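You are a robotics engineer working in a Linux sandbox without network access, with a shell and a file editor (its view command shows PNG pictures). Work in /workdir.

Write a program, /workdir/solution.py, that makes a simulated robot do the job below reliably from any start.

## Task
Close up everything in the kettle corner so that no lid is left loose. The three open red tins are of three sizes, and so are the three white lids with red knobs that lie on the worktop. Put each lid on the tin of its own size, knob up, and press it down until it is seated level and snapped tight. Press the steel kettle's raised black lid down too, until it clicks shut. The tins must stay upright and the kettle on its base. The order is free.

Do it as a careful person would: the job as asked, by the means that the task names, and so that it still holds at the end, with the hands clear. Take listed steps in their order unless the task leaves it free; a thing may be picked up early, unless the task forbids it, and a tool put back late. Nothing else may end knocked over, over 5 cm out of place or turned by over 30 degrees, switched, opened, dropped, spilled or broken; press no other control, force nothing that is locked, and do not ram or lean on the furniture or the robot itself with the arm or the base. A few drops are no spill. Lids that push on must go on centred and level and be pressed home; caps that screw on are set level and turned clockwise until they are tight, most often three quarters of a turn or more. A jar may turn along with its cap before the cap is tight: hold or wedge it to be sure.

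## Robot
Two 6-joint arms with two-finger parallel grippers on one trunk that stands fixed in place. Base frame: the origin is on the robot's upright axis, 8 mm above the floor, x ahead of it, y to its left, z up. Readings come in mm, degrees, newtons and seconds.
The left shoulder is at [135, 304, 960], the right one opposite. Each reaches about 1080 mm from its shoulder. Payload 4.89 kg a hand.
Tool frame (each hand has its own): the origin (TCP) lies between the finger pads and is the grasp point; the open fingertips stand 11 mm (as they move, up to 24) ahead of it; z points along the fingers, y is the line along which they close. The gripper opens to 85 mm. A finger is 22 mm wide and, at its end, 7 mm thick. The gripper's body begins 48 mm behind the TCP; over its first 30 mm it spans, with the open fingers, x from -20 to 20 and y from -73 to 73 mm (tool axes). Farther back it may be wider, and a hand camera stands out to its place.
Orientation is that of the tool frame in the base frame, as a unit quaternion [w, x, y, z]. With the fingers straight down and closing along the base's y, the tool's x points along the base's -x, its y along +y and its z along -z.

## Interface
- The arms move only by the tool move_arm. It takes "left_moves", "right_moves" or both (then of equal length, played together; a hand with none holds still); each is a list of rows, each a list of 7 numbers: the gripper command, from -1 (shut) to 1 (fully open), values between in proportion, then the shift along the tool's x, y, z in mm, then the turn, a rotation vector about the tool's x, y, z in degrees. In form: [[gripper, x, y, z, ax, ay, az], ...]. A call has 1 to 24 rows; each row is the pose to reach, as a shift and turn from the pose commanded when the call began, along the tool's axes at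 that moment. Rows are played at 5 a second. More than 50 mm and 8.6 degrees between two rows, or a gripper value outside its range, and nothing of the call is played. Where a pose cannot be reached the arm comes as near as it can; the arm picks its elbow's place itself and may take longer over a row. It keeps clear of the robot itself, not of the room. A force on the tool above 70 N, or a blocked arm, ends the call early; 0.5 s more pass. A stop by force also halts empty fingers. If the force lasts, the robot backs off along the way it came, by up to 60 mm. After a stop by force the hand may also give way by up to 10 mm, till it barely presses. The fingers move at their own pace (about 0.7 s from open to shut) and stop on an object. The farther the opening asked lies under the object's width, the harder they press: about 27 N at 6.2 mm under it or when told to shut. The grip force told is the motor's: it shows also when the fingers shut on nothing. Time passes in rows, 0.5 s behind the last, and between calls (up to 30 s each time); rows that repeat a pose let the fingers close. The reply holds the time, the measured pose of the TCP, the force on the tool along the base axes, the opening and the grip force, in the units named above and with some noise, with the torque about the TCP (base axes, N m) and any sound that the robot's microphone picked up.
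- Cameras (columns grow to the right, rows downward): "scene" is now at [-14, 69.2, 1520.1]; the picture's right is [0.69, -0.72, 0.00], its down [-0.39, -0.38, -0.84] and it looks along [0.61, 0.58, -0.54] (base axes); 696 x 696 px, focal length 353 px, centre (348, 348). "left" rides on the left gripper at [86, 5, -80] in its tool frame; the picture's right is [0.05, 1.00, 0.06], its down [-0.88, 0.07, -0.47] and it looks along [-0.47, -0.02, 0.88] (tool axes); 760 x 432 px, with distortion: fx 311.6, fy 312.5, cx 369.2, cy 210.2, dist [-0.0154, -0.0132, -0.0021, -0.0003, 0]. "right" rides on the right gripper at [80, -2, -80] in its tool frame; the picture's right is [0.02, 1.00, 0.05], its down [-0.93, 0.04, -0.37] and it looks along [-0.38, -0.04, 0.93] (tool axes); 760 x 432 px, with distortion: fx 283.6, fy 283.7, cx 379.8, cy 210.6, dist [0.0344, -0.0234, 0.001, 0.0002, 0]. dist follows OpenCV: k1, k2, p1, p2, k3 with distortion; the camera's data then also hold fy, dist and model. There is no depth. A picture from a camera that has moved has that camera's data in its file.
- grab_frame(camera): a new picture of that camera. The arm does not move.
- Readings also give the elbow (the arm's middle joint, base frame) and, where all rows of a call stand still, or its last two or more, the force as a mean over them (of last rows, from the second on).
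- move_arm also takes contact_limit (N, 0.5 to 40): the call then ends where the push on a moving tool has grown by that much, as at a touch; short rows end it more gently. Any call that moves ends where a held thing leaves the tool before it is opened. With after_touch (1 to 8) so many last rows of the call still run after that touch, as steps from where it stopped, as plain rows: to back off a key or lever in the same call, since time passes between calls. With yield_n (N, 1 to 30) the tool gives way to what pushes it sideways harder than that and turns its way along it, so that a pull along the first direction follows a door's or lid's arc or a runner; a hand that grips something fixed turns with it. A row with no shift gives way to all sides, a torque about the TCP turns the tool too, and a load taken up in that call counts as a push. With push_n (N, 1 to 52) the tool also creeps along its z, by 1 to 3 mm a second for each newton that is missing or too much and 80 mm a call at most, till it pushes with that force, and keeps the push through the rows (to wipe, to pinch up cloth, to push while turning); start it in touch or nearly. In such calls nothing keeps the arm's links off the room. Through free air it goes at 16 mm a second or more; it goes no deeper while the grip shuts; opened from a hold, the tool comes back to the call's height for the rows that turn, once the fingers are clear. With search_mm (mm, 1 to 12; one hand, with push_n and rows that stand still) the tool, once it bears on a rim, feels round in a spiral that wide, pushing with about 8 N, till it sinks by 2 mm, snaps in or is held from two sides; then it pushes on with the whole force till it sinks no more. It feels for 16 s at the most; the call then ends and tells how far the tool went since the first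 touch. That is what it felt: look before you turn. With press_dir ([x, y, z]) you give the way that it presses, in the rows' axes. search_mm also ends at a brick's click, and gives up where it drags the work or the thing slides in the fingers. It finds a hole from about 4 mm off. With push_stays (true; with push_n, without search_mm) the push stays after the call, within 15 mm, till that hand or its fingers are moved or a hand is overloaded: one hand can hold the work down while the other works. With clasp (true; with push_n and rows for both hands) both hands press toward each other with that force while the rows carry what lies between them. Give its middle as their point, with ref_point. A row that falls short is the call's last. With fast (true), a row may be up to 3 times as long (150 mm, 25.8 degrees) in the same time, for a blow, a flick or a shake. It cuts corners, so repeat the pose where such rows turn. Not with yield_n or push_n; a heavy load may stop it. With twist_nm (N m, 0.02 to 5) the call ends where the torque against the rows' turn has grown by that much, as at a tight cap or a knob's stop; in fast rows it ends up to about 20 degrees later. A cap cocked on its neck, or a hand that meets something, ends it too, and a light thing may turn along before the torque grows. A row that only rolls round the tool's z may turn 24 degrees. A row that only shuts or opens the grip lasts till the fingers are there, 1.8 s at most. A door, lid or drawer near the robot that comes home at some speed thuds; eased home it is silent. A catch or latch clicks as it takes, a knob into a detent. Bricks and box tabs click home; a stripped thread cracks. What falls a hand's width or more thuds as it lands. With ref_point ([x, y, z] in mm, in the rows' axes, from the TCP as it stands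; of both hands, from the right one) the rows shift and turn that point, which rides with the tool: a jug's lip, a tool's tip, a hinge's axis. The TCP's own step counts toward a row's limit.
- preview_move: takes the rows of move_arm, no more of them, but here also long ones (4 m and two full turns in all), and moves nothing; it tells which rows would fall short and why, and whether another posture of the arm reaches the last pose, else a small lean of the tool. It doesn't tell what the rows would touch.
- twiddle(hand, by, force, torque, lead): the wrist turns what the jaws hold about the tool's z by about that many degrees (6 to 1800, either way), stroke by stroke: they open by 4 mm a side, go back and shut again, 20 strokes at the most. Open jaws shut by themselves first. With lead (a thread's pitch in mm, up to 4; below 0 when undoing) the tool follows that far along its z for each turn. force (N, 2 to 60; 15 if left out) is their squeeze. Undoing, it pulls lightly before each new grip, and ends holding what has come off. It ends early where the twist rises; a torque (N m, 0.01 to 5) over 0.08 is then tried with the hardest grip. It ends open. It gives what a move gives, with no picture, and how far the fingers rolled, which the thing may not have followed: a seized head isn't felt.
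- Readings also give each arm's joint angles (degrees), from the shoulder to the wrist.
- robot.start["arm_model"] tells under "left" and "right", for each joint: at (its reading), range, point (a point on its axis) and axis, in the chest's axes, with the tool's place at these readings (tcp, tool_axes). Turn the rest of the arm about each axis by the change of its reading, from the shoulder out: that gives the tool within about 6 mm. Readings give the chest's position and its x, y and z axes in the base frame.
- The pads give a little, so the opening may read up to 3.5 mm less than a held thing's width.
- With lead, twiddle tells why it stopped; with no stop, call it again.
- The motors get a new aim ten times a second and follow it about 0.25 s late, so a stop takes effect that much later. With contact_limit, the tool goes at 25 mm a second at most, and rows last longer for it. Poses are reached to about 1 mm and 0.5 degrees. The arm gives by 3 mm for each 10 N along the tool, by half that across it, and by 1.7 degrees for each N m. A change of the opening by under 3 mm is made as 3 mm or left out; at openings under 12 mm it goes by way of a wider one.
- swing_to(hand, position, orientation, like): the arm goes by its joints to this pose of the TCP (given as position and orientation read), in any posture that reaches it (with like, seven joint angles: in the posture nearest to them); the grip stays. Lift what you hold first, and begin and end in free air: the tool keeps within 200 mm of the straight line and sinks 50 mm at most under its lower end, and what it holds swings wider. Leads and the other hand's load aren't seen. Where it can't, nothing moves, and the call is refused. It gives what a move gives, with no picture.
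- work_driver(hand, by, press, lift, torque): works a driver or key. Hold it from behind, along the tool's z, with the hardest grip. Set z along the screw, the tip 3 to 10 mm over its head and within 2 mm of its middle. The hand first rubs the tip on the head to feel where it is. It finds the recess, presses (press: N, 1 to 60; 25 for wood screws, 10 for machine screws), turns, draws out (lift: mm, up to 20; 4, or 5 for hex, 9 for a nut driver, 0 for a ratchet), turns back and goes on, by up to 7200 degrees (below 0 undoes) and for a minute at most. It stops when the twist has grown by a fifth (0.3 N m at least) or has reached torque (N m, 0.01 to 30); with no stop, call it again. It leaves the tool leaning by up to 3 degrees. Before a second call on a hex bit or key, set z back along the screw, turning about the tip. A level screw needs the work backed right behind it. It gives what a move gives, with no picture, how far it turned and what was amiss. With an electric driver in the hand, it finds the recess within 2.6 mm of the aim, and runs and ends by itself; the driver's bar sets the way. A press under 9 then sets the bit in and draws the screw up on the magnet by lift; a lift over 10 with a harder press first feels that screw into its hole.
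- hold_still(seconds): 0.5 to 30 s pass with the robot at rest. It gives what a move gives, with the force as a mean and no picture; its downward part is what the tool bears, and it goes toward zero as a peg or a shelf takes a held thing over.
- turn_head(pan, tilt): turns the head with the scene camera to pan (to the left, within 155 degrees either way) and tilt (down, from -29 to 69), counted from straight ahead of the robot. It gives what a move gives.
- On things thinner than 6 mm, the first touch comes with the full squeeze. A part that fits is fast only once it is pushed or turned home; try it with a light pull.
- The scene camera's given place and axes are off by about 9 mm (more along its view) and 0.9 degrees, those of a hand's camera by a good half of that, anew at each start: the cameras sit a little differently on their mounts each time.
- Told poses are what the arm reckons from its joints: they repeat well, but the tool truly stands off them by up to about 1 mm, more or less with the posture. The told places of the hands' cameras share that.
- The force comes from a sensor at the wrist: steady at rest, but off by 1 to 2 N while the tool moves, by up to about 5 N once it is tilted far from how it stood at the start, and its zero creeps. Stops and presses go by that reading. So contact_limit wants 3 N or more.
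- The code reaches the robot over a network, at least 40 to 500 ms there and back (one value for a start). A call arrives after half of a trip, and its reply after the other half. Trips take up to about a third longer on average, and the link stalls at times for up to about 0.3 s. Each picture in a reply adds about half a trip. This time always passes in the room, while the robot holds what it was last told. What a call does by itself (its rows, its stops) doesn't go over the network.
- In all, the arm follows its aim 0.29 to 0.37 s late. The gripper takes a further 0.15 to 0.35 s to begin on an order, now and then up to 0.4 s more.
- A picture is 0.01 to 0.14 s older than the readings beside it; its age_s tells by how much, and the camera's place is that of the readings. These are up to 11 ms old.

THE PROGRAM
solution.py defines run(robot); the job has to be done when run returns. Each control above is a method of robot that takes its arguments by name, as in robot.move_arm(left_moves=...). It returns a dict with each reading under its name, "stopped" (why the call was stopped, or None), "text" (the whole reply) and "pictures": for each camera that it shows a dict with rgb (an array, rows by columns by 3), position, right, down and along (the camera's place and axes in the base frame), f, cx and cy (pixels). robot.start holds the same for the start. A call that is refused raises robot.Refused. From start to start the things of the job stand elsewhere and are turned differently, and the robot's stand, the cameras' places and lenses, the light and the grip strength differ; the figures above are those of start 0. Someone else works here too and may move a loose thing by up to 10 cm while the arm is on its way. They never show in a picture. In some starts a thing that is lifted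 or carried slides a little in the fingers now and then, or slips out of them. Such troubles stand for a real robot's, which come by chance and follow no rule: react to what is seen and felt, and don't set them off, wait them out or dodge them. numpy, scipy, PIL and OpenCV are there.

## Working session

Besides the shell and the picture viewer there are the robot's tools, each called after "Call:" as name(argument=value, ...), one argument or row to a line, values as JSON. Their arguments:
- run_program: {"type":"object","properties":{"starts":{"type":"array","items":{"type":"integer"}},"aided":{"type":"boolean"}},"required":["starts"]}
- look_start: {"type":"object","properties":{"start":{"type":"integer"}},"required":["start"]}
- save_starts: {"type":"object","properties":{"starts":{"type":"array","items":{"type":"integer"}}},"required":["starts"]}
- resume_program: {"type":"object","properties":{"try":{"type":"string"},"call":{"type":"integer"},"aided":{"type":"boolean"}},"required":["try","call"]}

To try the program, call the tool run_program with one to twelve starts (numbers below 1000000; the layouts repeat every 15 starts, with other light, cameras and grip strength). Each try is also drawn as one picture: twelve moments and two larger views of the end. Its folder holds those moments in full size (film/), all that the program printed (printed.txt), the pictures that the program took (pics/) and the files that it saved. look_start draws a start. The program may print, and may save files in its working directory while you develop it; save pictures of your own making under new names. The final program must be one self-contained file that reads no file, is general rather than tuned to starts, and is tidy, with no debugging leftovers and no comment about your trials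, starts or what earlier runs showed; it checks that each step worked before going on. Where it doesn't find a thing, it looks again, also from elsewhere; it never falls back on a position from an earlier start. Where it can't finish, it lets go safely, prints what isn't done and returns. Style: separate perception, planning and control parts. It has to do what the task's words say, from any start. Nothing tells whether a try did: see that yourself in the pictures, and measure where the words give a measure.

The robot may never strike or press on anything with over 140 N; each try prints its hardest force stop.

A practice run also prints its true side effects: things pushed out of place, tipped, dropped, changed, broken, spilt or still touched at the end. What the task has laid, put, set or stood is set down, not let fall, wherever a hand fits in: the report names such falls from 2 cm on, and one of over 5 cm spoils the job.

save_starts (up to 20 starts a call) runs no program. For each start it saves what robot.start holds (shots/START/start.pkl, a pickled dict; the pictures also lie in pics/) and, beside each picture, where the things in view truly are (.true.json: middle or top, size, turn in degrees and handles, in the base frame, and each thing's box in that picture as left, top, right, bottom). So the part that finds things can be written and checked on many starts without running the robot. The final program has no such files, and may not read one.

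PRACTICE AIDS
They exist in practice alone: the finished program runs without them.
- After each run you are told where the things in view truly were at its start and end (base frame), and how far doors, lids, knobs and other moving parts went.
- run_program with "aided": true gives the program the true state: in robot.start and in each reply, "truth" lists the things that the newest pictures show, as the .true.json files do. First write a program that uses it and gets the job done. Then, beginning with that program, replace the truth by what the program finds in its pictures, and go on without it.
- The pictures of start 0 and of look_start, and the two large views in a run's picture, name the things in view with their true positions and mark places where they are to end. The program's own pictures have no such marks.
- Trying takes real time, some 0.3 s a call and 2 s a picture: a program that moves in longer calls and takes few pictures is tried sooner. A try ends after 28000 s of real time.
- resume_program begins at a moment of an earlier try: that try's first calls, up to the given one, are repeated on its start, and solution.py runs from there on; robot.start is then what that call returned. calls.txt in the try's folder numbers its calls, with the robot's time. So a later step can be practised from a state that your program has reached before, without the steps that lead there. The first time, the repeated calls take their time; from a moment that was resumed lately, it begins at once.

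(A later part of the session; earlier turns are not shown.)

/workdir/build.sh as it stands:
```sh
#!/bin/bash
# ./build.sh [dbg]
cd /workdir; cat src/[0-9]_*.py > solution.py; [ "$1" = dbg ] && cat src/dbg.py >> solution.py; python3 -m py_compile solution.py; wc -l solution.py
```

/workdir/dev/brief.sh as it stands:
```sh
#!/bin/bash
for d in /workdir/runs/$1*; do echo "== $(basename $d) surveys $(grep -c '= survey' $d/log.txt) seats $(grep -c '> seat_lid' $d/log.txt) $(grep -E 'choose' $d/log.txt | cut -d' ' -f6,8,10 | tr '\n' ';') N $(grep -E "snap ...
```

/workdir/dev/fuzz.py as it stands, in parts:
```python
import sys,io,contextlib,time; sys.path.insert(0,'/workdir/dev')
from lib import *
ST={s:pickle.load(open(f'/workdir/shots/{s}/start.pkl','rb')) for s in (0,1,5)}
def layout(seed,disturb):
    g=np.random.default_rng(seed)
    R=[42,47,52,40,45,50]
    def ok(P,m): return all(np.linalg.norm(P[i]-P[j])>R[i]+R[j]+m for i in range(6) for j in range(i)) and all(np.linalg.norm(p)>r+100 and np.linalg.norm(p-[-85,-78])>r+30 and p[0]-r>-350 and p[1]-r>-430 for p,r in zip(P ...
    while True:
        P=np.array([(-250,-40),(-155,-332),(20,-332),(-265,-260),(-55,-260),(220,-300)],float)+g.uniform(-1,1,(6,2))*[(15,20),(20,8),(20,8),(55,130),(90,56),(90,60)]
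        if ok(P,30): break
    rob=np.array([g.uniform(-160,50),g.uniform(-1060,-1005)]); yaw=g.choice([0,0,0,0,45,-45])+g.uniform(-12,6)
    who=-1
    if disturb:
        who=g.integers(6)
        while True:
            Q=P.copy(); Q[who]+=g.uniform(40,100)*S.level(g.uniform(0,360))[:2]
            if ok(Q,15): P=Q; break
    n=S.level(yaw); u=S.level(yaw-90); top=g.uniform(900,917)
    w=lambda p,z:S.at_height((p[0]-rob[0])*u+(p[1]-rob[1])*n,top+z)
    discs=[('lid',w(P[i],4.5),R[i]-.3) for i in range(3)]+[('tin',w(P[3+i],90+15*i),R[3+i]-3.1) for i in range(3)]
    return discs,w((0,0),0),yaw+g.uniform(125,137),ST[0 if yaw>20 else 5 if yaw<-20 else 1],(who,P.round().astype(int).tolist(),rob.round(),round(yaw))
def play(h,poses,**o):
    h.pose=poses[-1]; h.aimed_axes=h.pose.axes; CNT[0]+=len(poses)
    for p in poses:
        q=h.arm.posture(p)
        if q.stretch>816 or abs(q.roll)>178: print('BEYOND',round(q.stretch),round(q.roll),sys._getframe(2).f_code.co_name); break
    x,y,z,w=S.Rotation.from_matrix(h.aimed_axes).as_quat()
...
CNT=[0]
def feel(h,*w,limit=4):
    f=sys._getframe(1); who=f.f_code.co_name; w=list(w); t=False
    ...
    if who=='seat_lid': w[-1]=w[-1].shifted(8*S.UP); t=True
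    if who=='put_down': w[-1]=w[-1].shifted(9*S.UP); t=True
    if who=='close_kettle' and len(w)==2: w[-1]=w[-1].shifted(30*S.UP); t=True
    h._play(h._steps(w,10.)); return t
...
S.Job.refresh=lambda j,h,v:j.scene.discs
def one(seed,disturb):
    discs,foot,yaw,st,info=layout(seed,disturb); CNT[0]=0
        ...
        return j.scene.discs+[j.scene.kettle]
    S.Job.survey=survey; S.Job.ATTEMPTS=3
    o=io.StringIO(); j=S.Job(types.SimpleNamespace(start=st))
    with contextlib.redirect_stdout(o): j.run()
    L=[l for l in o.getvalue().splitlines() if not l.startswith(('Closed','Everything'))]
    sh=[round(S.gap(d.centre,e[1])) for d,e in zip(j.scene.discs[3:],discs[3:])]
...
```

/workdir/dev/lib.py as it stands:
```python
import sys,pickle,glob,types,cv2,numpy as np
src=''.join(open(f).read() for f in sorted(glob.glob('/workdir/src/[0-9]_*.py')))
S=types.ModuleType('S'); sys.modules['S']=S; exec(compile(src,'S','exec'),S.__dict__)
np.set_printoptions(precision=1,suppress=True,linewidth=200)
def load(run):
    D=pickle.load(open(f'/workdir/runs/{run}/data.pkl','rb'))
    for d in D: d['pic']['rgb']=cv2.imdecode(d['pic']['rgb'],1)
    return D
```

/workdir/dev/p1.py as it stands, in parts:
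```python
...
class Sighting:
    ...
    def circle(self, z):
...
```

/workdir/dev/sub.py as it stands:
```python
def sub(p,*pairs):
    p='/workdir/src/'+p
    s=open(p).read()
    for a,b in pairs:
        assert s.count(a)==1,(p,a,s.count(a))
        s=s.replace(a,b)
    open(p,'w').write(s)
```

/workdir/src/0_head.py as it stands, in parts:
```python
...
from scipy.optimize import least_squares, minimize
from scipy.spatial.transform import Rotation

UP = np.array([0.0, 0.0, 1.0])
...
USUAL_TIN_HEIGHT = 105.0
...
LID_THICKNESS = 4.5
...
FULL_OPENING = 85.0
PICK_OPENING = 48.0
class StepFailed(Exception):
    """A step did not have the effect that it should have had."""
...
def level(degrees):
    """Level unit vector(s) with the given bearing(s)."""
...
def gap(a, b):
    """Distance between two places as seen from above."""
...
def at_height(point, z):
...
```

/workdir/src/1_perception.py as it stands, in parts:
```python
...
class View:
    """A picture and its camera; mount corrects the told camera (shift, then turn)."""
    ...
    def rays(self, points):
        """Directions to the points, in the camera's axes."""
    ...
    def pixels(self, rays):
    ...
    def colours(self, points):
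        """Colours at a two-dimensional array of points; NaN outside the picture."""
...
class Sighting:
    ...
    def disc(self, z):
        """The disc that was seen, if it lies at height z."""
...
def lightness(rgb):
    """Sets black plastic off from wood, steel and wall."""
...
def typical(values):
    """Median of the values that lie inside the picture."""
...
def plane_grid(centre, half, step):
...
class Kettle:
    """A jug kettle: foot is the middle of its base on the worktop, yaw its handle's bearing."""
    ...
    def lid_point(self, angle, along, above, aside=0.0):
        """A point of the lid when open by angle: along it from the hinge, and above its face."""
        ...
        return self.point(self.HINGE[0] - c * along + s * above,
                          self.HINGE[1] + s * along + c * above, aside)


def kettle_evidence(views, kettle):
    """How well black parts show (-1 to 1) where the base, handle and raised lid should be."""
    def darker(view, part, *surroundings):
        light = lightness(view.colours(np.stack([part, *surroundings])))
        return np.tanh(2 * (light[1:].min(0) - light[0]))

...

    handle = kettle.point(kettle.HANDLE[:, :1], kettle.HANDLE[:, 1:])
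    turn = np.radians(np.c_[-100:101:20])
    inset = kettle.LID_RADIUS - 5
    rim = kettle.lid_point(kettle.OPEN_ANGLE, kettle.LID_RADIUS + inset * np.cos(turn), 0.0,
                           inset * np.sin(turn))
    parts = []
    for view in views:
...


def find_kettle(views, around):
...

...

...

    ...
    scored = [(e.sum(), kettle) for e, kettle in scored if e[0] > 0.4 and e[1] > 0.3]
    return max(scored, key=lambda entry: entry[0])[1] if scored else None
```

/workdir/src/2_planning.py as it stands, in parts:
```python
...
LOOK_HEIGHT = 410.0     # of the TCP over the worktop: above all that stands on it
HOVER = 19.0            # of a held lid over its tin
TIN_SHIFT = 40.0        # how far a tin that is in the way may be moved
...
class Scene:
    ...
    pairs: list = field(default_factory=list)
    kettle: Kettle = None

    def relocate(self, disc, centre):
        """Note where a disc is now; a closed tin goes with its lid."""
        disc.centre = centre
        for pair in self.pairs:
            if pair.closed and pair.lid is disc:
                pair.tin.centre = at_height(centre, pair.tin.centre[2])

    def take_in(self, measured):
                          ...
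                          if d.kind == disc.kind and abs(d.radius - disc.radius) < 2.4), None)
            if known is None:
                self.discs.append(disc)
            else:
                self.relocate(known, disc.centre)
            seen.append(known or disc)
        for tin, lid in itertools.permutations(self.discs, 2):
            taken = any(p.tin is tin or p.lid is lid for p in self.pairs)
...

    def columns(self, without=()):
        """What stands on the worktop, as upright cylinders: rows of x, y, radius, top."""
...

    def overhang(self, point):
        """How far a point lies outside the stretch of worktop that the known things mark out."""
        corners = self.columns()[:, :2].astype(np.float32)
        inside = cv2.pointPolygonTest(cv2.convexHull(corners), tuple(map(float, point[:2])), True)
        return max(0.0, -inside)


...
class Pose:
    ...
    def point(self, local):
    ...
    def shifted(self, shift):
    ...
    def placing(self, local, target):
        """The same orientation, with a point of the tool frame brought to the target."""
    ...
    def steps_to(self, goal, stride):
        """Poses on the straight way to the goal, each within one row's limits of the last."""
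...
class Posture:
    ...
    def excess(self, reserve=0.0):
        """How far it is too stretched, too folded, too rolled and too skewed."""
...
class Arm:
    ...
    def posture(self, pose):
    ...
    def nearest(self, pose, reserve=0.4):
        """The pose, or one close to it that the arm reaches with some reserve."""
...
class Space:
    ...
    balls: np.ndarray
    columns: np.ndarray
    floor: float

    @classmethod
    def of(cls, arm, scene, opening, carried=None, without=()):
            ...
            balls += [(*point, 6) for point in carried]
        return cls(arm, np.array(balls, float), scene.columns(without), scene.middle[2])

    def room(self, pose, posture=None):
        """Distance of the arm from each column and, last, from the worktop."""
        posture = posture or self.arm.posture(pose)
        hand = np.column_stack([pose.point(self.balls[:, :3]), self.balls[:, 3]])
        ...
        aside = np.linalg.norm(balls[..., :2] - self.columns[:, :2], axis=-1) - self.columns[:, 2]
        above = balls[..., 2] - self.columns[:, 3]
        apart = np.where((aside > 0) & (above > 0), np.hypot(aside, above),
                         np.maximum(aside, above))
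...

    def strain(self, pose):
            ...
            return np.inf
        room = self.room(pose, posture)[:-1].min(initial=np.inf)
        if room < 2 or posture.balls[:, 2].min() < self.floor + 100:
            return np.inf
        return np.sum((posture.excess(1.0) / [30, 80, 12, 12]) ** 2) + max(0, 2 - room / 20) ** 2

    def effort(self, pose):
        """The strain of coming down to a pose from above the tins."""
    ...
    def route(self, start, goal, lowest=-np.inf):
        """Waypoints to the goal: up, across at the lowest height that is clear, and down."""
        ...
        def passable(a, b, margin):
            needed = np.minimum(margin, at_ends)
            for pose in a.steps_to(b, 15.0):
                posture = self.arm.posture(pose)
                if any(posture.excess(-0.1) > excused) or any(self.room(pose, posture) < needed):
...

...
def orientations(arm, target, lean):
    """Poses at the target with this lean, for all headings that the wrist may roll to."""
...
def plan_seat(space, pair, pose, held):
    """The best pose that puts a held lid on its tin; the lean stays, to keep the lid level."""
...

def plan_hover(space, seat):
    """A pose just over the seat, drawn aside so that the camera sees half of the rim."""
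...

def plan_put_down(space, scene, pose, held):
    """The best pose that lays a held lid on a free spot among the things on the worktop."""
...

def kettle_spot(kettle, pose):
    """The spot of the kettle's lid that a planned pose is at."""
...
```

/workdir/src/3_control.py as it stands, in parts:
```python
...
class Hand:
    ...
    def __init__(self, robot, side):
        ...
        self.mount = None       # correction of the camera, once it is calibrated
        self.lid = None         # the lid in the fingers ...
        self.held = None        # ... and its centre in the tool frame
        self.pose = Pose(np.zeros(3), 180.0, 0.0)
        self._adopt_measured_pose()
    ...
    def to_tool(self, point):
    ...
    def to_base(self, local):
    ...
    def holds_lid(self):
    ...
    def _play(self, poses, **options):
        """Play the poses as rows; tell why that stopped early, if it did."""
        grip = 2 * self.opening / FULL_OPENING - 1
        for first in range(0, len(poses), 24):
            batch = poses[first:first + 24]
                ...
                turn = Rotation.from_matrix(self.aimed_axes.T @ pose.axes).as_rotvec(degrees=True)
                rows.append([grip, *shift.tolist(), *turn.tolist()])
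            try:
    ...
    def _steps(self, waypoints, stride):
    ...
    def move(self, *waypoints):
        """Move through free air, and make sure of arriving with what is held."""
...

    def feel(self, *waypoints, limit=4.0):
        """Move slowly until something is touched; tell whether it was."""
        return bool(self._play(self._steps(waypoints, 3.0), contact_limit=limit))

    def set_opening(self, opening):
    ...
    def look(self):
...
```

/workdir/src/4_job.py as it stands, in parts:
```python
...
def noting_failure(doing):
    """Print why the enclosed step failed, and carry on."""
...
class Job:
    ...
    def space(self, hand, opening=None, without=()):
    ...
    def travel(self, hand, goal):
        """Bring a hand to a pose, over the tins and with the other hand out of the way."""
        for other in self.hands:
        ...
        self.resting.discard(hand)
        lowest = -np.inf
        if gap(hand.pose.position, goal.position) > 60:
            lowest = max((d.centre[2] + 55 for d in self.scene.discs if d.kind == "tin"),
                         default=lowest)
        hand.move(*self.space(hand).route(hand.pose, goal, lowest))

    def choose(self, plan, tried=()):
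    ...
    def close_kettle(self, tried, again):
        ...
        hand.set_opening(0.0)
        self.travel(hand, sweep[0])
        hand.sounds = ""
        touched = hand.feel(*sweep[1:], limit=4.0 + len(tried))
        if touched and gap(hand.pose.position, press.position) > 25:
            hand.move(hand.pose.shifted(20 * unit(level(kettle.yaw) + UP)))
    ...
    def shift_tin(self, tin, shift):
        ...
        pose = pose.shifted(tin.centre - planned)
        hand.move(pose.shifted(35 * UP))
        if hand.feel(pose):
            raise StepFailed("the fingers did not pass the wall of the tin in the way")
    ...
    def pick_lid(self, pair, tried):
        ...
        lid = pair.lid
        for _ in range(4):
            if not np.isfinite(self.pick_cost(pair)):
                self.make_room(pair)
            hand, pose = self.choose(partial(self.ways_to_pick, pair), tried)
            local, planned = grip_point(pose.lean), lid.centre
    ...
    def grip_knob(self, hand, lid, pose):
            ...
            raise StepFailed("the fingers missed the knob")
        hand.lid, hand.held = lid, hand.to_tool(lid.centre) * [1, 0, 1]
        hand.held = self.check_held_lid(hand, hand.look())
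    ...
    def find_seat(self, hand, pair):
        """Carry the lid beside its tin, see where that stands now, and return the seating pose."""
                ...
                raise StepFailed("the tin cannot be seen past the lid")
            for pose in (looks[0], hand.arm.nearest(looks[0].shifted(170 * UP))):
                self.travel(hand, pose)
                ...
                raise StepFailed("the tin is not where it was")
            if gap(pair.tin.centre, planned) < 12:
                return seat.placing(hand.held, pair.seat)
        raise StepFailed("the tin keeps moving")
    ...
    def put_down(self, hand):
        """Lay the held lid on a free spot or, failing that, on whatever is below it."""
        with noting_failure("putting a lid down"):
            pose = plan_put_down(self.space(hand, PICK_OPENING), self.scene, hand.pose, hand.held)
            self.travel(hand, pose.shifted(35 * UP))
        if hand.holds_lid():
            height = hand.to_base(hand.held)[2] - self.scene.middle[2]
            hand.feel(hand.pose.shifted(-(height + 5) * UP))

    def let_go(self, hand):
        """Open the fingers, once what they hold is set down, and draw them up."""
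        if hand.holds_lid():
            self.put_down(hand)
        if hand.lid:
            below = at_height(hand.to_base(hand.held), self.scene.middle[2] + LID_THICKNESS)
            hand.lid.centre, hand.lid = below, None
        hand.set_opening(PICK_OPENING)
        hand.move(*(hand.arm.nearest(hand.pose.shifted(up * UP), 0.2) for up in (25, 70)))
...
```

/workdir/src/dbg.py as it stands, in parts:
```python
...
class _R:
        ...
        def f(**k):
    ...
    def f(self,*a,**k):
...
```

```bash
cd /workdir && cp -r src /tmp/src_before && cat > /tmp/e.py <<'E'
import sys; sys.path.insert(0,'/workdir/dev')
from sub import sub
sub('0_head.py',('from scipy.spatial.transform','from scipy.spatial import ConvexHull\nfrom scipy.spatial.transform'))
sub('2_planning.py',
('''HOVER = 19.0 ''','''APPLIANCE_TOP = 320.0   # things as tall as this may stand round the work ...
APPLIANCE_GAP = 70.0    # ... from this far out
HOVER = 19.0 '''),
('''    kettle: Kettle = None

    def relocate(self, disc, centre):
        """Note where a disc is now; a closed tin goes with its lid."""
        disc.centre = centre
''','''    kettle: Kettle = None
    places: list = field(default_factory=list)      # where things were seen standing

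    def relocate(self, disc, centre):
        """Note where a disc was seen; a closed tin goes with its lid."""
        disc.centre = centre
        self.places.append(centre)
'''),
('''            if known is None:
                self.discs.append(disc)
            else:
                self.relocate(known, disc.centre)
            seen.append(known or disc)
''','''            if known is None:
                self.discs.append(disc)
            seen.append(known or disc)
            self.relocate(seen[-1], disc.centre)
'''),
('''    def overhang(self, point):
        """How far a point lies outside the stretch of worktop that the known things mark out."""
        corners = self.columns()[:, :2].astype(np.float32)
''','''    def clear_height(self):
        """The height of the TCP from which on fingers and a held lid pass over every tin."""
        rims = [disc.centre[2] for disc in self.discs if disc.kind == "tin"]
        return max(rims, default=self.middle[2] + USUAL_TIN_HEIGHT) + 75

    def overhang(self, point):
        """How far a point lies outside the stretch of worktop that things were seen standing on."""
        places = self.places + ([self.kettle.foot] if self.kettle else [])
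        corners = np.array(places, np.float32)[:, :2].copy()
'''),
('''    columns: np.ndarray
    floor: float
''','''    columns: np.ndarray
    bounds: np.ndarray      # of the area from the robot to the work: rows of normal and offset
    floor: float
'''),
('''        return cls(arm, np.array(balls, float), scene.columns(without), scene.middle[2])

    def room(self, pose, posture=None):
        """Distance of the arm from each column and, last, from the worktop."""
''','''        corners = [arm.base, arm.base * [1, -1, 1], scene.middle, *scene.columns()[:, :3]]
        return cls(arm, np.array(balls, float), scene.columns(without),
                   ConvexHull(np.array(corners + scene.places)[:, :2]).equations, scene.middle[2])

    def room(self, pose, posture=None):
        """Distance of the arm from each column, from where appliances may be, and the worktop."""
'''),
('''        above = balls[..., 2] - self.columns[:, 3]
''','''        beyond = (balls[..., :2] @ self.bounds[:, :2].T + self.bounds[:, 2]).max(-1)
        aside = np.hstack([aside, APPLIANCE_GAP - beyond])
        above = balls[..., 2] - np.append(self.columns[:, 3], self.floor + APPLIANCE_TOP)
'''),
('''        room = self.room(pose, posture)[:-1].min(initial=np.inf)
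        if room < 2 or posture.balls[:, 2].min() < self.floor + 100:
            return np.inf
        return np.sum((posture.excess(1.0) / [30, 80, 12, 12]) ** 2) + max(0, 2 - room / 20) ** 2
''','''        *to_columns, to_appliances, _ = self.room(pose, posture)
        room = min(to_columns, default=np.inf)
        if room < 2 or posture.balls[:, 2].min() < self.floor + 100:
            return np.inf
        return (np.sum((posture.excess(1.0) / [30, 80, 12, 12]) ** 2) + max(0, 2 - room / 20) ** 2
                + max(0, -to_appliances) / 15)
'''),
('''            needed = np.minimum(margin, at_ends)
''','''            needed = np.minimum(margin, at_ends)
            needed[-2] -= 4 * (30 - margin)
'''),
('''def plan_hover(space, seat):''','''def wider_looks(arm, look):
    """Poses high over and round a look, to find a thing that did not show from there."""
    high = look.shifted(190 * UP)
    aside = [high.shifted(130 * level(look.heading + turn)) for turn in (180, 90, 270, 0)]
    return [arm.nearest(pose) for pose in (high, *aside)]


def plan_hover(space, seat):'''),
)
s=open('/workdir/src/2_planning.py').read()
a=s.index('def plan_put_down'); b=s.index('def kettle_spot')
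s=s[:a]+'''def plan_put_down(space, scene, grip, held):
    """Poses that lay a held lid on a free spot, the best first: that is where it was gripped."""
    spots = [spot for spot in plane_grid(grip.point(held), 300.0, 30.0).reshape(-1, 3)
             if scene.overhang(spot) < 5]
    options = [p.placing(held, at_height(spot, scene.middle[2] + LID_THICKNESS)) for spot in spots
               for p in [grip] + orientations(space.arm, spot, grip.lean)[::4]]
    costs = [space.effort(p) + gap(p.position, grip.position) / 20
             + abs(p.heading - grip.heading) / 20 for p in options]
    return [options[i] for i in np.argsort(costs) if np.isfinite(costs[i])]


'''+s[b:]
open('/workdir/src/2_planning.py','w').write(s)
sub('3_control.py',('''        self.lid = None         # the lid in the fingers ...
        self.held = None        # ... and its centre in the tool frame
''','''        self.lid = None         # the lid in the fingers,
        self.held = None        # its centre in the tool frame,
        self.grip = None        # and the pose in which it was gripped
'''),
('''    def feel(self, *waypoints, limit=4.0):
        """Move slowly until something is touched; tell whether it was."""
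        return bool(self._play(self._steps(waypoints, 3.0), contact_limit=limit))
''','''    def feel(self, *waypoints, limit=4.0, stride=3.0):
        """Move slowly until something is touched; tell whether it was."""
        return bool(self._play(self._steps(waypoints, stride), contact_limit=limit))

    def creep(self, goal):
        """Move slowly through air that should be free; back off if it is not."""
        before = self.pose
        if self.feel(goal, limit=6.0, stride=5.0):
            self.move(before)
            raise StepFailed("something is in the hand's way")
'''),
('''        grip = 2 * self.opening / FULL_OPENING - 1
''','''        fingers = 2 * self.opening / FULL_OPENING - 1
'''),('rows.append([grip, ','rows.append([fingers, '))
sub('4_job.py',
('''        """Bring a hand to a pose, over the tins and with the other hand out of the way."""''',
 '''        """Bring a hand over the tins and gently down to a pose, with the other out of the way."""'''),
('''        lowest = -np.inf
        if gap(hand.pose.position, goal.position) > 60:
            lowest = max((d.centre[2] + 55 for d in self.scene.discs if d.kind == "tin"),
                         default=lowest)
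        hand.move(*self.space(hand).route(hand.pose, goal, lowest))
''','''        clear = self.scene.clear_height()
        lowest = clear if gap(hand.pose.position, goal.position) > 60 else -np.inf
        *way, _ = self.space(hand).route(hand.pose, goal, lowest)
        if goal.position[2] >= clear:
            hand.move(*way, goal)
        else:
            hand.move(*way, *(p for p in way[-1].steps_to(goal, 24.0) if p.position[2] > clear))
            hand.creep(goal)
'''),
('''        hand.move(pose.shifted(35 * UP))
        if hand.feel(pose):''','''        hand.creep(pose.shifted(35 * UP))
        if hand.feel(pose):'''),
('''        hand.lid, hand.held = lid, hand.to_tool(lid.centre) * [1, 0, 1]''','''        hand.lid, hand.held, hand.grip = lid, hand.to_tool(lid.centre) * [1, 0, 1], hand.pose'''),
('''        for _ in range(4):
            planned = pair.tin.centre
            seat = plan_seat(self.space(hand, without=[pair.tin]), pair, hand.pose, hand.held)
''','''        for _ in range(4):
            planned, holding = pair.tin.centre, replace(hand.pose, lean=hand.grip.lean)
            seat = plan_seat(self.space(hand, without=[pair.tin]), pair, holding, hand.held)
'''),
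('''            for pose in (looks[0], hand.arm.nearest(looks[0].shifted(170 * UP))):''','''            for pose in (looks[0], *wider_looks(hand.arm, looks[0])):'''),
('''            if gap(pair.tin.centre, planned) < 12:
                return''','''            if pose is looks[0] and gap(pair.tin.centre, planned) < 12:
                return'''),
('''        """Lay the held lid on a free spot or, failing that, on whatever is below it."""
        with noting_failure("putting a lid down"):
            pose = plan_put_down(self.space(hand, PICK_OPENING), self.scene, hand.pose, hand.held)
            self.travel(hand, pose.shifted(35 * UP))
        if hand.holds_lid():
            height = hand.to_base(hand.held)[2] - self.scene.middle[2]
            hand.feel(hand.pose.shifted(-(height + 5) * UP))
''','''        """Lay the held lid on a free spot or, failing that, on whatever is below it."""
        def lower():
            hand.feel(hand.pose.shifted(-(height() + 8) * UP))

        def height():
            return hand.to_base(hand.held)[2] - self.scene.middle[2] - LID_THICKNESS

        poses = plan_put_down(self.space(hand, PICK_OPENING), self.scene, hand.grip, hand.held)
        while poses and hand.holds_lid() and height() > 15:
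            with noting_failure("putting a lid down"):
                self.travel(hand, poses[0].shifted(25 * UP))
                lower()
            poses = [p for p in poses if gap(p.point(hand.held), poses[0].point(hand.held)) > 110]
        if hand.holds_lid() and height() > 15:
            lower()
'''))
E
python3 /tmp/e.py && ./build.sh && python3 - <<'E'
s=open('/workdir/dev/fuzz.py').read()
s=s.replace("    discs=[('lid'","    CM[:]=[w((370,-10),0),S.level(yaw-90-25),S.level(yaw-25),1e9,'']\n    discs=[('lid'")
s=s.replace("def layout(","CM=[]\ndef layout(")
s=s.replace("and p[1]-r>-430 for","and p[1]-r>-430 and np.linalg.norm(p-[330,-70])>r+115 for")
s=s.replace("        if q.stretch>816","""        B=np.vstack([q.balls,np.c_[p.point(HB[:,:3]),HB[:,3]]]); r=B[:,:3]-CM[0]
        d=(np.linalg.norm(np.maximum(0,np.c_[abs(r@CM[1])-80,abs(r@CM[2])-126,r[:,2]-305]),axis=1)-B[:,3]).min()
        if d<CM[3]: CM[3:]=d,[f.name for f in traceback.extract_stack()][-5:-2]
        if q.stretch>816""")
s=s.replace("def play(","import traceback\nHB=np.array([(0,0,10,25),(0,0,-105,44),(0,0,-150,44),(0,0,-195,44),(85,0,-88,30),(0,44,-62,23),(0,-44,-62,23)],float)\ndef play(")
s=s.replace("def feel(h,*w,limit=4):","def feel(h,*w,**k):").replace("who=='put_down': w[-1]=w[-1].shifted(9*S.UP)","who=='lower': w[-1]=w[-1].shifted(8*S.UP)")
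s=s.replace("    S.Job.survey=survey;","""    seen=set()
    def seat(j,h,pair,again):
        if disturb==2 and pair not in seen: seen.add(pair); j.find_seat(h,pair); [j.travel(h,p) for p in S.wider_looks(h.arm,h.pose)]; raise S.StepFailed('TEST')
        return SEAT(j,h,pair,again)
    S.Job.seat_lid=seat
    S.Job.survey=survey;""").replace("def one(","SEAT=S.Job.seat_lid\ndef one(")
s=s.replace("if not l.startswith(('Closed','Everything'))]","if not l.startswith(('Closed','Everything')) and 'TEST' not in l]+([f'COFFEE {CM[3]:.0f} {CM[4]}'] if CM[3]<25 else [])")
open('/workdir/dev/fuzz.py','w').write(s)
E
(python3 dev/fuzz.py 2 2000 500 > /tmp/f0.txt 2>&1 &  python3 dev/fuzz.py 1 1060 500 > /tmp/f1.txt 2>&1; wait); cat /tmp/f0.txt /tmp/f1.txt
```

```text
1429 solution.py
2007 moved 2 reach 968 [0, 0, 0] ['While putting a lid down: there is no clear way for the arm.']
2010 moved 3 reach 1064 [0, 0, 0] ['80 mm: neither hand can get at the lid.', 'Not closed: the tin of about 80 mm.']
n 44 bad 1 shifted 1
1108 moved 5 reach 1007 [0, 0, 0] ['80 mm: there is no clear way for the arm.']
1132 moved 0 reach 1092 [0, 0, 0] ['80 mm: neither hand can get at the lid.', 'Not closed: the tin of about 80 mm.']
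n 82 bad 1 shifted 1
```

```bash
cd /workdir && python3 - <<'E'
import sys; sys.path.insert(0,'/workdir/dev')
from sub import sub
sub('4_job.py',('if pose is looks[0] and gap','if gap'),('while poses and hand.holds_lid() and height() > 15','while poses and hand.holds_lid() and height() > 18'),('if hand.holds_lid() and height() > 15','if hand.holds_lid() and height() > 18'))
E
cat > /tmp/v.py <<'E'
import sys,os; sys.path.insert(0,'/workdir/dev')
from lib import *
np.set_printoptions(precision=2); ims=[]
for run in sorted(os.listdir('runs')):
    if run[:3]=='018':
        d=next(d for d in load(run) if 'kettle' in d); v=S.View(d['pic'],d['mount']); f,y,s=d['kettle']; k=S.Kettle(f,y,s)
        print(run,S.kettle_evidence([v],k),[(r,round(float(max(S.kettle_evidence([v],S.Kettle(f+r*S.level(a),y,s))[2] for a in range(0,360,10))),2)) for r in (10,20,30,50,80,100)])
        im=d['pic']['rgb'][...,::-1].copy(); t=np.radians(np.c_[-100:101:20])
        for p in v.pixels(v.rays(k.lid_point(82,57+52*np.cos(t),0,52*np.sin(t)))): cv2.circle(im,tuple(p.astype(int)),3,(0,255,0),-1)
        ims.append(cv2.resize(im,None,fx=.6,fy=.6))
cv2.imwrite('/tmp/v.png',np.vstack([np.hstack(ims[:3]),np.hstack(ims[3:])]))
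E
python3 /tmp/v.py; cat > /tmp/k.py <<'E'
import sys; sys.path.insert(0,'/workdir/dev')
from fuzz import *
S.APPLIANCE_TOP=float(sys.argv[1]); o=[]
for seed in range(2000,2030): one(seed,1); o.append(round(CM[3]))
print(sys.argv[1],sorted(o))
E
(python3 /tmp/k.py -100 & python3 /tmp/k.py 320; wait)
```

```text
018_start1 [-0.03  0.08  0.62] [(10, 0.57), (20, 0.49), (30, 0.39), (50, 0.36), (80, 0.34), (100, 0.33)]
018_start11 [ 0.61 -0.09  0.81] [(10, 0.5), (20, 0.33), (30, 0.38), (50, 0.47), (80, 0.31), (100, 0.74)]
018_start2 [-0.22 -0.43  0.65] [(10, 0.63), (20, 0.41), (30, 0.38), (50, 0.44), (80, 0.39), (100, 0.54)]
018_start3 [ 0.59 -0.27  0.71] [(10, 0.62), (20, 0.31), (30, 0.34), (50, 0.42), (80, 0.34), (100, 0.62)]
018_start5 [ 0.63 -0.09  0.38] [(10, 0.67), (20, 0.48), (30, 0.31), (50, 0.42), (80, 0.49), (100, 0.28)]
018_start9 [-0.18 -0.14  0.58] [(10, 0.66), (20, 0.49), (30, 0.42), (50, 0.39), (80, 0.36), (100, 0.6)]
-100 [13, 33, 42, 60, 70, 71, 82, 87, 95, 102, 103, 108, 113, 117, 124, 125, 133, 137, 138, 142, 143, 146, 146, 158, 162, 162, 172, 186, 189, 203]
320 [34, 53, 63, 70, 82, 87, 90, 97, 105, 108, 109, 113, 118, 124, 124, 132, 133, 138, 142, 143, 143, 146, 146, 156, 160, 162, 166, 172, 189, 203]
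```

View /tmp/v.png

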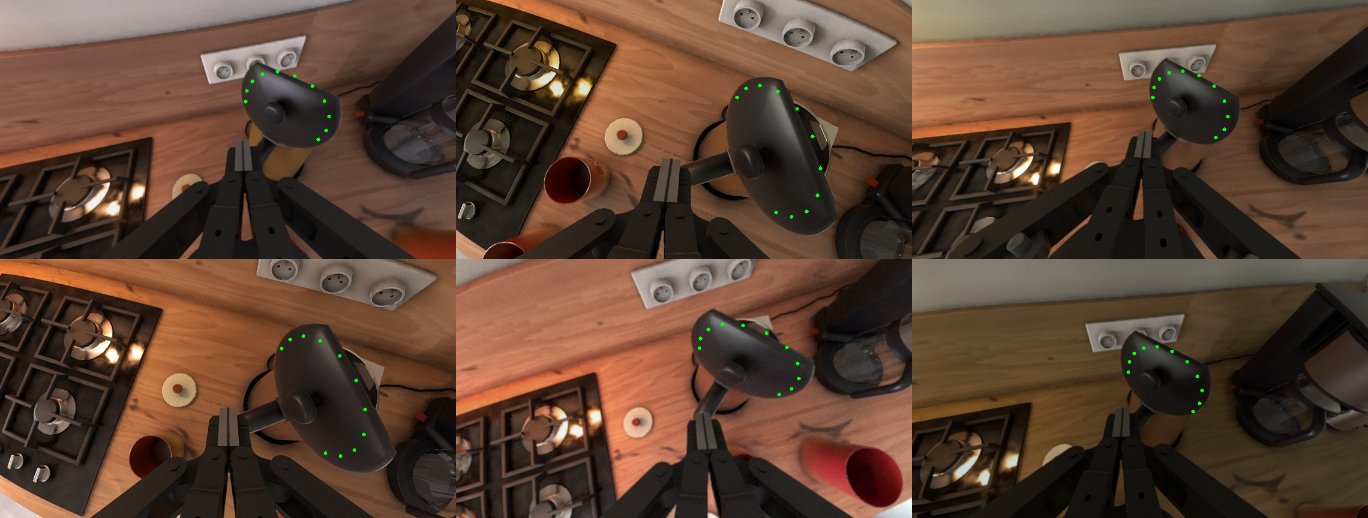

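```bash
cd /workdir && cat > /tmp/e.py <<'E'
import sys; sys.path.insert(0,'/workdir/dev')
from sub import sub
sub('1_perception.py',('''                          self.HINGE[1] + s * along + c * above, aside)
''','''                          self.HINGE[1] + s * along + c * above, aside)

    def lid_arc(self, beyond, above=0.0):
        """Points round the upper half of the raised lid, so far beyond its edge."""
        turn, radius = np.radians(np.c_[-100:101:20]), self.LID_RADIUS + beyond
        return self.lid_point(self.OPEN_ANGLE, self.LID_RADIUS + radius * np.cos(turn), above,
                              radius * np.sin(turn))
'''),
('''    turn = np.radians(np.c_[-100:101:20])
    inset = kettle.LID_RADIUS - 5
    rim = kettle.lid_point(kettle.OPEN_ANGLE, kettle.LID_RADIUS + inset * np.cos(turn), 0.0,
                           inset * np.sin(turn))
''','''    rim = kettle.lid_arc(-5)
'''),
('''    return max(scored, key=lambda entry: entry[0])[1] if scored else None
''','''    return max(scored, key=lambda entry: entry[0])[1] if scored else None


def raised_lid_shows(view, kettle):
    """Whether the kettle's raised lid stands out dark where it should be."""
    inside, outside = lightness(view.colours(np.stack([kettle.lid_arc(b, 8.0) for b in (-22, 30)])))
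    return np.mean(inside < typical(outside) - 0.25) > 0.8
'''))
sub('4_job.py',('''        self.travel(hand, sweep[0])
''','''        self.travel(hand, sweep[0])
        if not (again or raised_lid_shows(hand.look(), kettle)):
            raise StepFailed("the lid is not where it was")
'''))
E
python3 /tmp/e.py; cat > /tmp/v.py <<'E'
import sys,os; sys.path.insert(0,'/workdir/dev')
from lib import *
np.set_printoptions(precision=2)
for run in sorted(os.listdir('runs')):
    if run[:3]=='018':
        d=next(d for d in load(run) if 'kettle' in d); v=S.View(d['pic'],d['mount']); f,y,s=d['kettle']; k=S.Kettle(f,y,s)
        i,o=S.lightness(v.colours(np.stack([k.lid_arc(b, 8.0) for b in (-22, 30)])))
        print(run,S.raised_lid_shows(v,k),np.sort(S.typical(o)-i)[:4],[(r,round(float(np.mean([S.raised_lid_shows(v,S.Kettle(f+r*S.level(a),y,s)) for a in range(0,360,10)])),2)) for r in (10,20,30,50,80,100)])
E
python3 /tmp/v.py; sed -i '/^_tr=Job.travel/,$d' src/dbg_moved.py; ./build.sh dbg; cat src/dbg_moved.py >> solution.py
```

```text
018_start1 True [0.08 0.22 0.28 0.49] [(10, 0.64), (20, 0.39), (30, 0.08), (50, 0.03), (80, 0.14), (100, 0.17)]
018_start11 True [0.59 0.65 0.73 0.77] [(10, 0.89), (20, 0.64), (30, 0.28), (50, 0.17), (80, 0.14), (100, 0.03)]
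018_start2 True [0.44 0.59 0.68 0.75] [(10, 1.0), (20, 0.53), (30, 0.14), (50, 0.0), (80, 0.19), (100, 0.17)]
018_start3 True [0.67 0.71 0.75 0.78] [(10, 1.0), (20, 0.61), (30, 0.33), (50, 0.11), (80, 0.11), (100, 0.03)]
018_start5 True [0.74 0.77 0.79 0.81] [(10, 1.0), (20, 0.72), (30, 0.11), (50, 0.08), (80, 0.17), (100, 0.17)]
018_start9 True [0.45 0.52 0.66 0.71] [(10, 0.89), (20, 0.5), (30, 0.11), (50, 0.03), (80, 0.17), (100, 0.08)]
1503 solution.py
```

Call:
run_program(
  starts=[1,3,5,20,11,10],
  aided=true,
)

```text
start 1: the program ran to its end; ended at 302 s after 152 calls; force stops 0; side effects: none; picture: runs/019_start1/film.png
truly, at the start (base frame, mm): tea tin middle [803.0, -118.0, 969.0], turned 173.0 degrees; salt tin middle [742.0, 126.0, 961.0], turned 86.0 degrees; sugar tin middle [707.0, -405.0, 976.0], turned -137.0 degrees; kettle lid middle [971.0, -167.0, 1197.0], turned to 82.0 degrees (shut 0.0, open 82.0)
truly, at the end (base frame, mm): tea tin middle [802.0, -117.0, 969.0], turned 173.0 degrees; salt tin middle [742.0, 126.0, 961.0], turned 86.0 degrees; sugar tin middle [707.0, -405.0, 976.0], turned -136.0 degrees; kettle lid middle [996.0, -209.0, 1141.0], turned to -0.0 degrees (shut 0.0, open 82.0)
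truly, parts that move: kettle lid turns from 0 (shut) to 82 (open) degrees: 82 at the start, -0 to 82 on the way, -0 at the end; coffee maker lid turns from 0 (shut) to 95 (open) degrees: -0 at the start, -0 to -0 on the way, -0 at the end; front right hob knob turns from 0 (shut) to 180 (open) degrees: 0 at the start, 0 to 0 on the way, 0 at the end; kettle switch turns from 0 (shut) to 14 (open) degrees: 0 at the start, 0 to 0 on the way, 0 at the end; coffee maker switch turns from -18 (shut) to 18 (open) degrees: -18 at the start, -18 to -18 on the way, -18 at the end; top cutlery unit drawer slides from 0 (shut) to 475 (open) mm: 0 at the start, 0 to 0 on the way, 0 at the end; second cutlery unit drawer slides from 0 (shut) to 475 (open) mm: 0 at the start, 0 to 0 on the way, 0 at the end; toaster cancel button slides from 0 (shut) to 2 (open) mm: -0 at the start, -0 to -0 on the way, -0 at the end
Closed the kettle.
Closed the tin of about 100 mm.
While closing the tin of about 90 mm: the lid is not where it was.
Closed the tin of about 90 mm.
Closed the tin of about 80 mm.
Everything is closed.

start 3: the program ran to its end; ended at 267 s after 125 calls; force stops 0; side effects: none; picture: runs/019_start3/film.png
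truly, at the start (base frame, mm): tea tin middle [607.0, 541.0, 959.0], turned -139.0 degrees; salt tin middle [411.0, 761.0, 951.0], turned -102.0 degrees; sugar tin middle [671.0, 396.0, 966.0], turned 131.0 degrees; kettle lid middle [636.0, 749.0, 1187.0], turned to 82.0 degrees (shut 0.0, open 82.0)
truly, at the end (base frame, mm): tea tin middle [607.0, 541.0, 959.0], turned -139.0 degrees; salt tin middle [411.0, 761.0, 951.0], turned -102.0 degrees; sugar tin middle [671.0, 395.0, 966.0], turned 131.0 degrees; kettle lid middle [685.0, 746.0, 1131.0], turned to -0.0 degrees (shut 0.0, open 82.0); sugar tin lid middle [671.0, 395.0, 1041.0], turned 179.0 degrees
truly, parts that move: kettle lid turns from 0 (shut) to 82 (open) degrees: 82 at the start, -0 to 82 on the way, -0 at the end; coffee maker lid turns from 0 (shut) to 95 (open) degrees: -0 at the start, -0 to -0 on the way, -0 at the end; kettle switch turns from 0 (shut) to 14 (open) degrees: 0 at the start, 0 to 0 on the way, 0 at the end; coffee maker switch turns from -18 (shut) to 18 (open) degrees: -18 at the start, -18 to -18 on the way, -18 at the end; top cutlery unit drawer slides from 0 (shut) to 475 (open) mm: 0 at the start, 0 to 0 on the way, 0 at the end; second cutlery unit drawer slides from 0 (shut) to 475 (open) mm: 0 at the start, 0 to 0 on the way, 0 at the end; toaster browning dial turns from 0 (shut) to 250 (open) degrees: 100 at the start, 100 to 100 on the way, 100 at the end; toaster cancel button slides from 0 (shut) to 2 (open) mm: -0 at the start, -0 to -0 on the way, -0 at the end
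Closed the kettle.
Closed the tin of about 100 mm.
Closed the tin of about 90 mm.
Closed the tin of about 80 mm.
Everything is closed.

start 5: the program ran to its end; ended at 251 s after 138 calls; force stops 0; side effects: none; picture: runs/019_start5/film.png
truly, at the start (base frame, mm): tea tin middle [587.0, -547.0, 956.0], turned 149.0 degrees; salt tin middle [719.0, -337.0, 948.0], turned -56.0 degrees; sugar tin middle [408.0, -673.0, 963.0], turned -45.0 degrees; kettle lid middle [718.0, -659.0, 1184.0], turned to 82.0 degrees (shut 0.0, open 82.0)
truly, at the end (base frame, mm): tea tin middle [588.0, -546.0, 956.0], turned 149.0 degrees; salt tin middle [718.0, -337.0, 948.0], turned -56.0 degrees; sugar tin middle [408.0, -673.0, 963.0], turned -45.0 degrees; kettle lid middle [716.0, -707.0, 1128.0], turned to -0.0 degrees (shut 0.0, open 82.0); tea tin lid middle [588.0, -546.0, 1023.0], turned 131.0 degrees
truly, parts that move: kettle lid turns from 0 (shut) to 82 (open) degrees: 82 at the start, -0 to 82 on the way, -0 at the end; coffee maker lid turns from 0 (shut) to 95 (open) degrees: -0 at the start, -0 to -0 on the way, -0 at the end; kettle switch turns from 0 (shut) to 14 (open) degrees: 0 at the start, 0 to 0 on the way, 0 at the end; front right hob knob turns from 0 (shut) to 180 (open) degrees: 0 at the start, 0 to 0 on the way, 0 at the end; coffee maker switch turns from -18 (shut) to 18 (open) degrees: -18 at the start, -18 to -18 on the way, -18 at the end; top cutlery unit drawer slides from 0 (shut) to 475 (open) mm: 0 at the start, 0 to 0 on the way, 0 at the end; second cutlery unit drawer slides from 0 (shut) to 475 (open) mm: 0 at the start, 0 to 0 on the way, 0 at the end; back right hob knob turns from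 0 (shut) to 180 (open) degrees: 0 at the start, 0 to 0 on the way, 0 at the end
Closed the kettle.
Closed the tin of about 100 mm.
Closed the tin of about 90 mm.
While closing the tin of about 80 mm: the lid is not where it was.
Closed the tin of about 80 mm.
Everything is closed.

start 20: the program ran to its end; ended at 258 s after 127 calls; force stops 0; side effects: none; picture: runs/019_start20/film.png
truly, at the start (base frame, mm): tea tin middle [587.0, -547.0, 956.0], turned 149.0 degrees; salt tin middle [719.0, -337.0, 948.0], turned -56.0 degrees; sugar tin middle [408.0, -673.0, 963.0], turned -45.0 degrees; kettle lid middle [718.0, -659.0, 1184.0], turned to 82.0 degrees (shut 0.0, open 82.0); sugar tin lid middle [451.0, -511.0, 917.0], turned 155.0 degrees; tea tin lid middle [566.0, -376.0, 917.0], turned 117.0 degrees
truly, at the end (base frame, mm): tea tin middle [585.0, -547.0, 956.0], turned 149.0 degrees; salt tin middle [715.0, -339.0, 948.0], turned -59.0 degrees; sugar tin middle [408.0, -673.0, 963.0], turned -45.0 degrees; kettle lid middle [716.0, -707.0, 1128.0], turned to -0.0 degrees (shut 0.0, open 82.0); tea tin lid middle [585.0, -547.0, 1023.0], turned 118.0 degrees
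truly, parts that move: kettle lid turns from 0 (shut) to 82 (open) degrees: 82 at the start, -0 to 82 on the way, -0 at the end; coffee maker lid turns from 0 (shut) to 95 (open) degrees: -0 at the start, -0 to -0 on the way, -0 at the end; front right hob knob turns from 0 (shut) to 180 (open) degrees: 0 at the start, 0 to 0 on the way, 0 at the end; kettle switch turns from 0 (shut) to 14 (open) degrees: 0 at the start, 0 to 0 on the way, 0 at the end; coffee maker switch turns from -18 (shut) to 18 (open) degrees: -18 at the start, -18 to -18 on the way, -18 at the end; top cutlery unit drawer slides from 0 (shut) to 475 (open) mm: 0 at the start, 0 to 0 on the way, 0 at the end; second cutlery unit drawer slides from 0 (shut) to 475 (open) mm: 0 at the start, 0 to 0 on the way, 0 at the end; back right hob knob turns from 0 (shut) to 180 (open) degrees: 0 at the start, 0 to 0 on the way, 0 at the end
Closed the kettle.
Closed the tin of about 100 mm.
Closed the tin of about 90 mm.
Closed the tin of about 80 mm.
Everything is closed.

start 11: the program ran to its end; ended at 271 s after 147 calls; force stops 0; side effects: none; picture: runs/019_start11/film.png
truly, at the start (base frame, mm): tea tin middle [311.0, 689.0, 967.0], turned 52.0 degrees; salt tin middle [437.0, 789.0, 960.0], turned 132.0 degrees; sugar tin middle [640.0, 341.0, 975.0], turned 5.0 degrees; kettle lid middle [682.0, 718.0, 1196.0], turned to 82.0 degrees (shut 0.0, open 82.0); tea tin lid middle [388.0, 580.0, 929.0], turned -108.0 degrees; sugar tin lid middle [500.0, 470.0, 929.0], turned -94.0 degrees
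truly, at the end (base frame, mm): tea tin middle [311.0, 689.0, 967.0], turned 52.0 degrees; salt tin middle [438.0, 789.0, 960.0], turned 132.0 degrees; sugar tin middle [640.0, 341.0, 975.0], turned 5.0 degrees; kettle lid middle [730.0, 713.0, 1140.0], turned to -0.0 degrees (shut 0.0, open 82.0); sugar tin lid middle [640.0, 341.0, 1049.0], turned -93.0 degrees
truly, parts that move: kettle lid turns from 0 (shut) to 82 (open) degrees: 82 at the start, -0 to 82 on the way, -0 at the end; front right hob knob turns from 0 (shut) to 180 (open) degrees: 0 at the start, 0 to 0 on the way, 0 at the end; back right hob knob turns from 0 (shut) to 180 (open) degrees: 0 at the start, 0 to 0 on the way, 0 at the end; front left hob knob turns from 0 (shut) to 180 (open) degrees: 0 at the start, 0 to 0 on the way, 0 at the end; coffee maker lid turns from 0 (shut) to 95 (open) degrees: -0 at the start, -0 to -0 on the way, -0 at the end; kettle switch turns from 0 (shut) to 14 (open) degrees: 0 at the start, 0 to 0 on the way, 0 at the end; coffee maker switch turns from -18 (shut) to 18 (open) degrees: -18 at the start, -18 to -18 on the way, -18 at the end; top cutlery unit drawer slides from 0 (shut) to 475 (open) mm: 0 at the start, 0 to 0 on the way, 0 at the end
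Closed the kettle.
Closed the tin of about 100 mm.
Closed the tin of about 90 mm.
Closed the tin of about 80 mm.
Everything is closed.

start 10: the program ran to its end; ended at 304 s after 158 calls; force stops 0; side effects: none; picture: runs/019_start10/film.png
truly, at the start (base frame, mm): tea tin middle [808.0, -90.0, 958.0], turned 166.0 degrees; salt tin middle [901.0, 126.0, 950.0], turned -95.0 degrees; sugar tin middle [698.0, -419.0, 965.0], turned -76.0 degrees; kettle lid middle [987.0, -103.0, 1186.0], turned to 82.0 degrees (shut 0.0, open 82.0)
truly, at the end (base frame, mm): tea tin middle [807.0, -90.0, 958.0], turned 166.0 degrees; salt tin middle [861.0, 114.0, 950.0], turned -94.0 degrees; sugar tin middle [697.0, -419.0, 965.0], turned -76.0 degrees; kettle lid middle [1012.0, -145.0, 1130.0], turned to -0.0 degrees (shut 0.0, open 82.0)
truly, parts that move: kettle lid turns from 0 (shut) to 82 (open) degrees: 82 at the start, -0 to 82 on the way, -0 at the end; coffee maker lid turns from 0 (shut) to 95 (open) degrees: -0 at the start, -0 to -0 on the way, -0 at the end; kettle switch turns from 0 (shut) to 14 (open) degrees: 0 at the start, 0 to 0 on the way, 0 at the end; top cutlery unit drawer slides from 0 (shut) to 475 (open) mm: 0 at the start, 0 to 0 on the way, 0 at the end; coffee maker switch turns from -18 (shut) to 18 (open) degrees: -18 at the start, -18 to -18 on the way, -18 at the end; second cutlery unit drawer slides from 0 (shut) to 475 (open) mm: 0 at the start, 0 to 0 on the way, 0 at the end; toaster cancel button slides from 0 (shut) to 2 (open) mm: -0 at the start, -0 to -0 on the way, -0 at the end; toaster browning dial turns from 0 (shut) to 250 (open) degrees: 100 at the start, 100 to 100 on the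 way, 100 at the end
Closed the kettle.
While closing the tin of about 100 mm: the lid is not where it was.
Closed the tin of about 100 mm.
Closed the tin of about 90 mm.
Closed the tin of about 80 mm.
Everything is closed.
```

```bash
cd /workdir && dev/brief.sh 019
```

```text
== 019_start1 surveys 3 seats 3 right 342 60;right 335 24;right 290 24;right 321 18;right 342 24;left 16 30;left 18 42; N 12 18 18 18  
== 019_start10 surveys 3 seats 3 right 345 60;right 288 24;right 315 24;right 331 24;right 335 24;left 51 32;left 21 42; N 12 25 12 12  tilt1 
   TRUTH moved salt tin [899.0, 127.0, 951.0] [861.0, 113.0, 954.0] 1 None
== 019_start11 surveys 3 seats 3 left 63 40;left 57 24;left 67 18;left 111 24;left 136 24;left 136 0;left 152 18; N 18 12 12 18  tilt1 
== 019_start20 surveys 1 seats 3 right 305 40;right 273 24;right 267 24;right 322 24;right 305 24;right 303 18;right 305 30; N 18 12 18 18  tilt4 tilt4 tilt4 tilt5 tilt5 tilt5 tilt5 tilt5 
   TRUTH moved salt tin lid [718.0, -337.0, 1009.0] [715.0, -339.0, 1008.0] 0 None
== 019_start3 surveys 1 seats 3 left 67 40;left 62 24;left 78 18;left 117 24;left 153 24;left 172 12;left 177 24; N 18 12 18 18  
== 019_start5 surveys 2 seats 3 right 305 40;right 263 24;right 267 24;right 247 24;right 245 24;right 289 36;right 305 30; N 12 18 12  tilt1 tilt1 tilt2 tilt2 tilt1 tilt4 tilt4 tilt4 
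```

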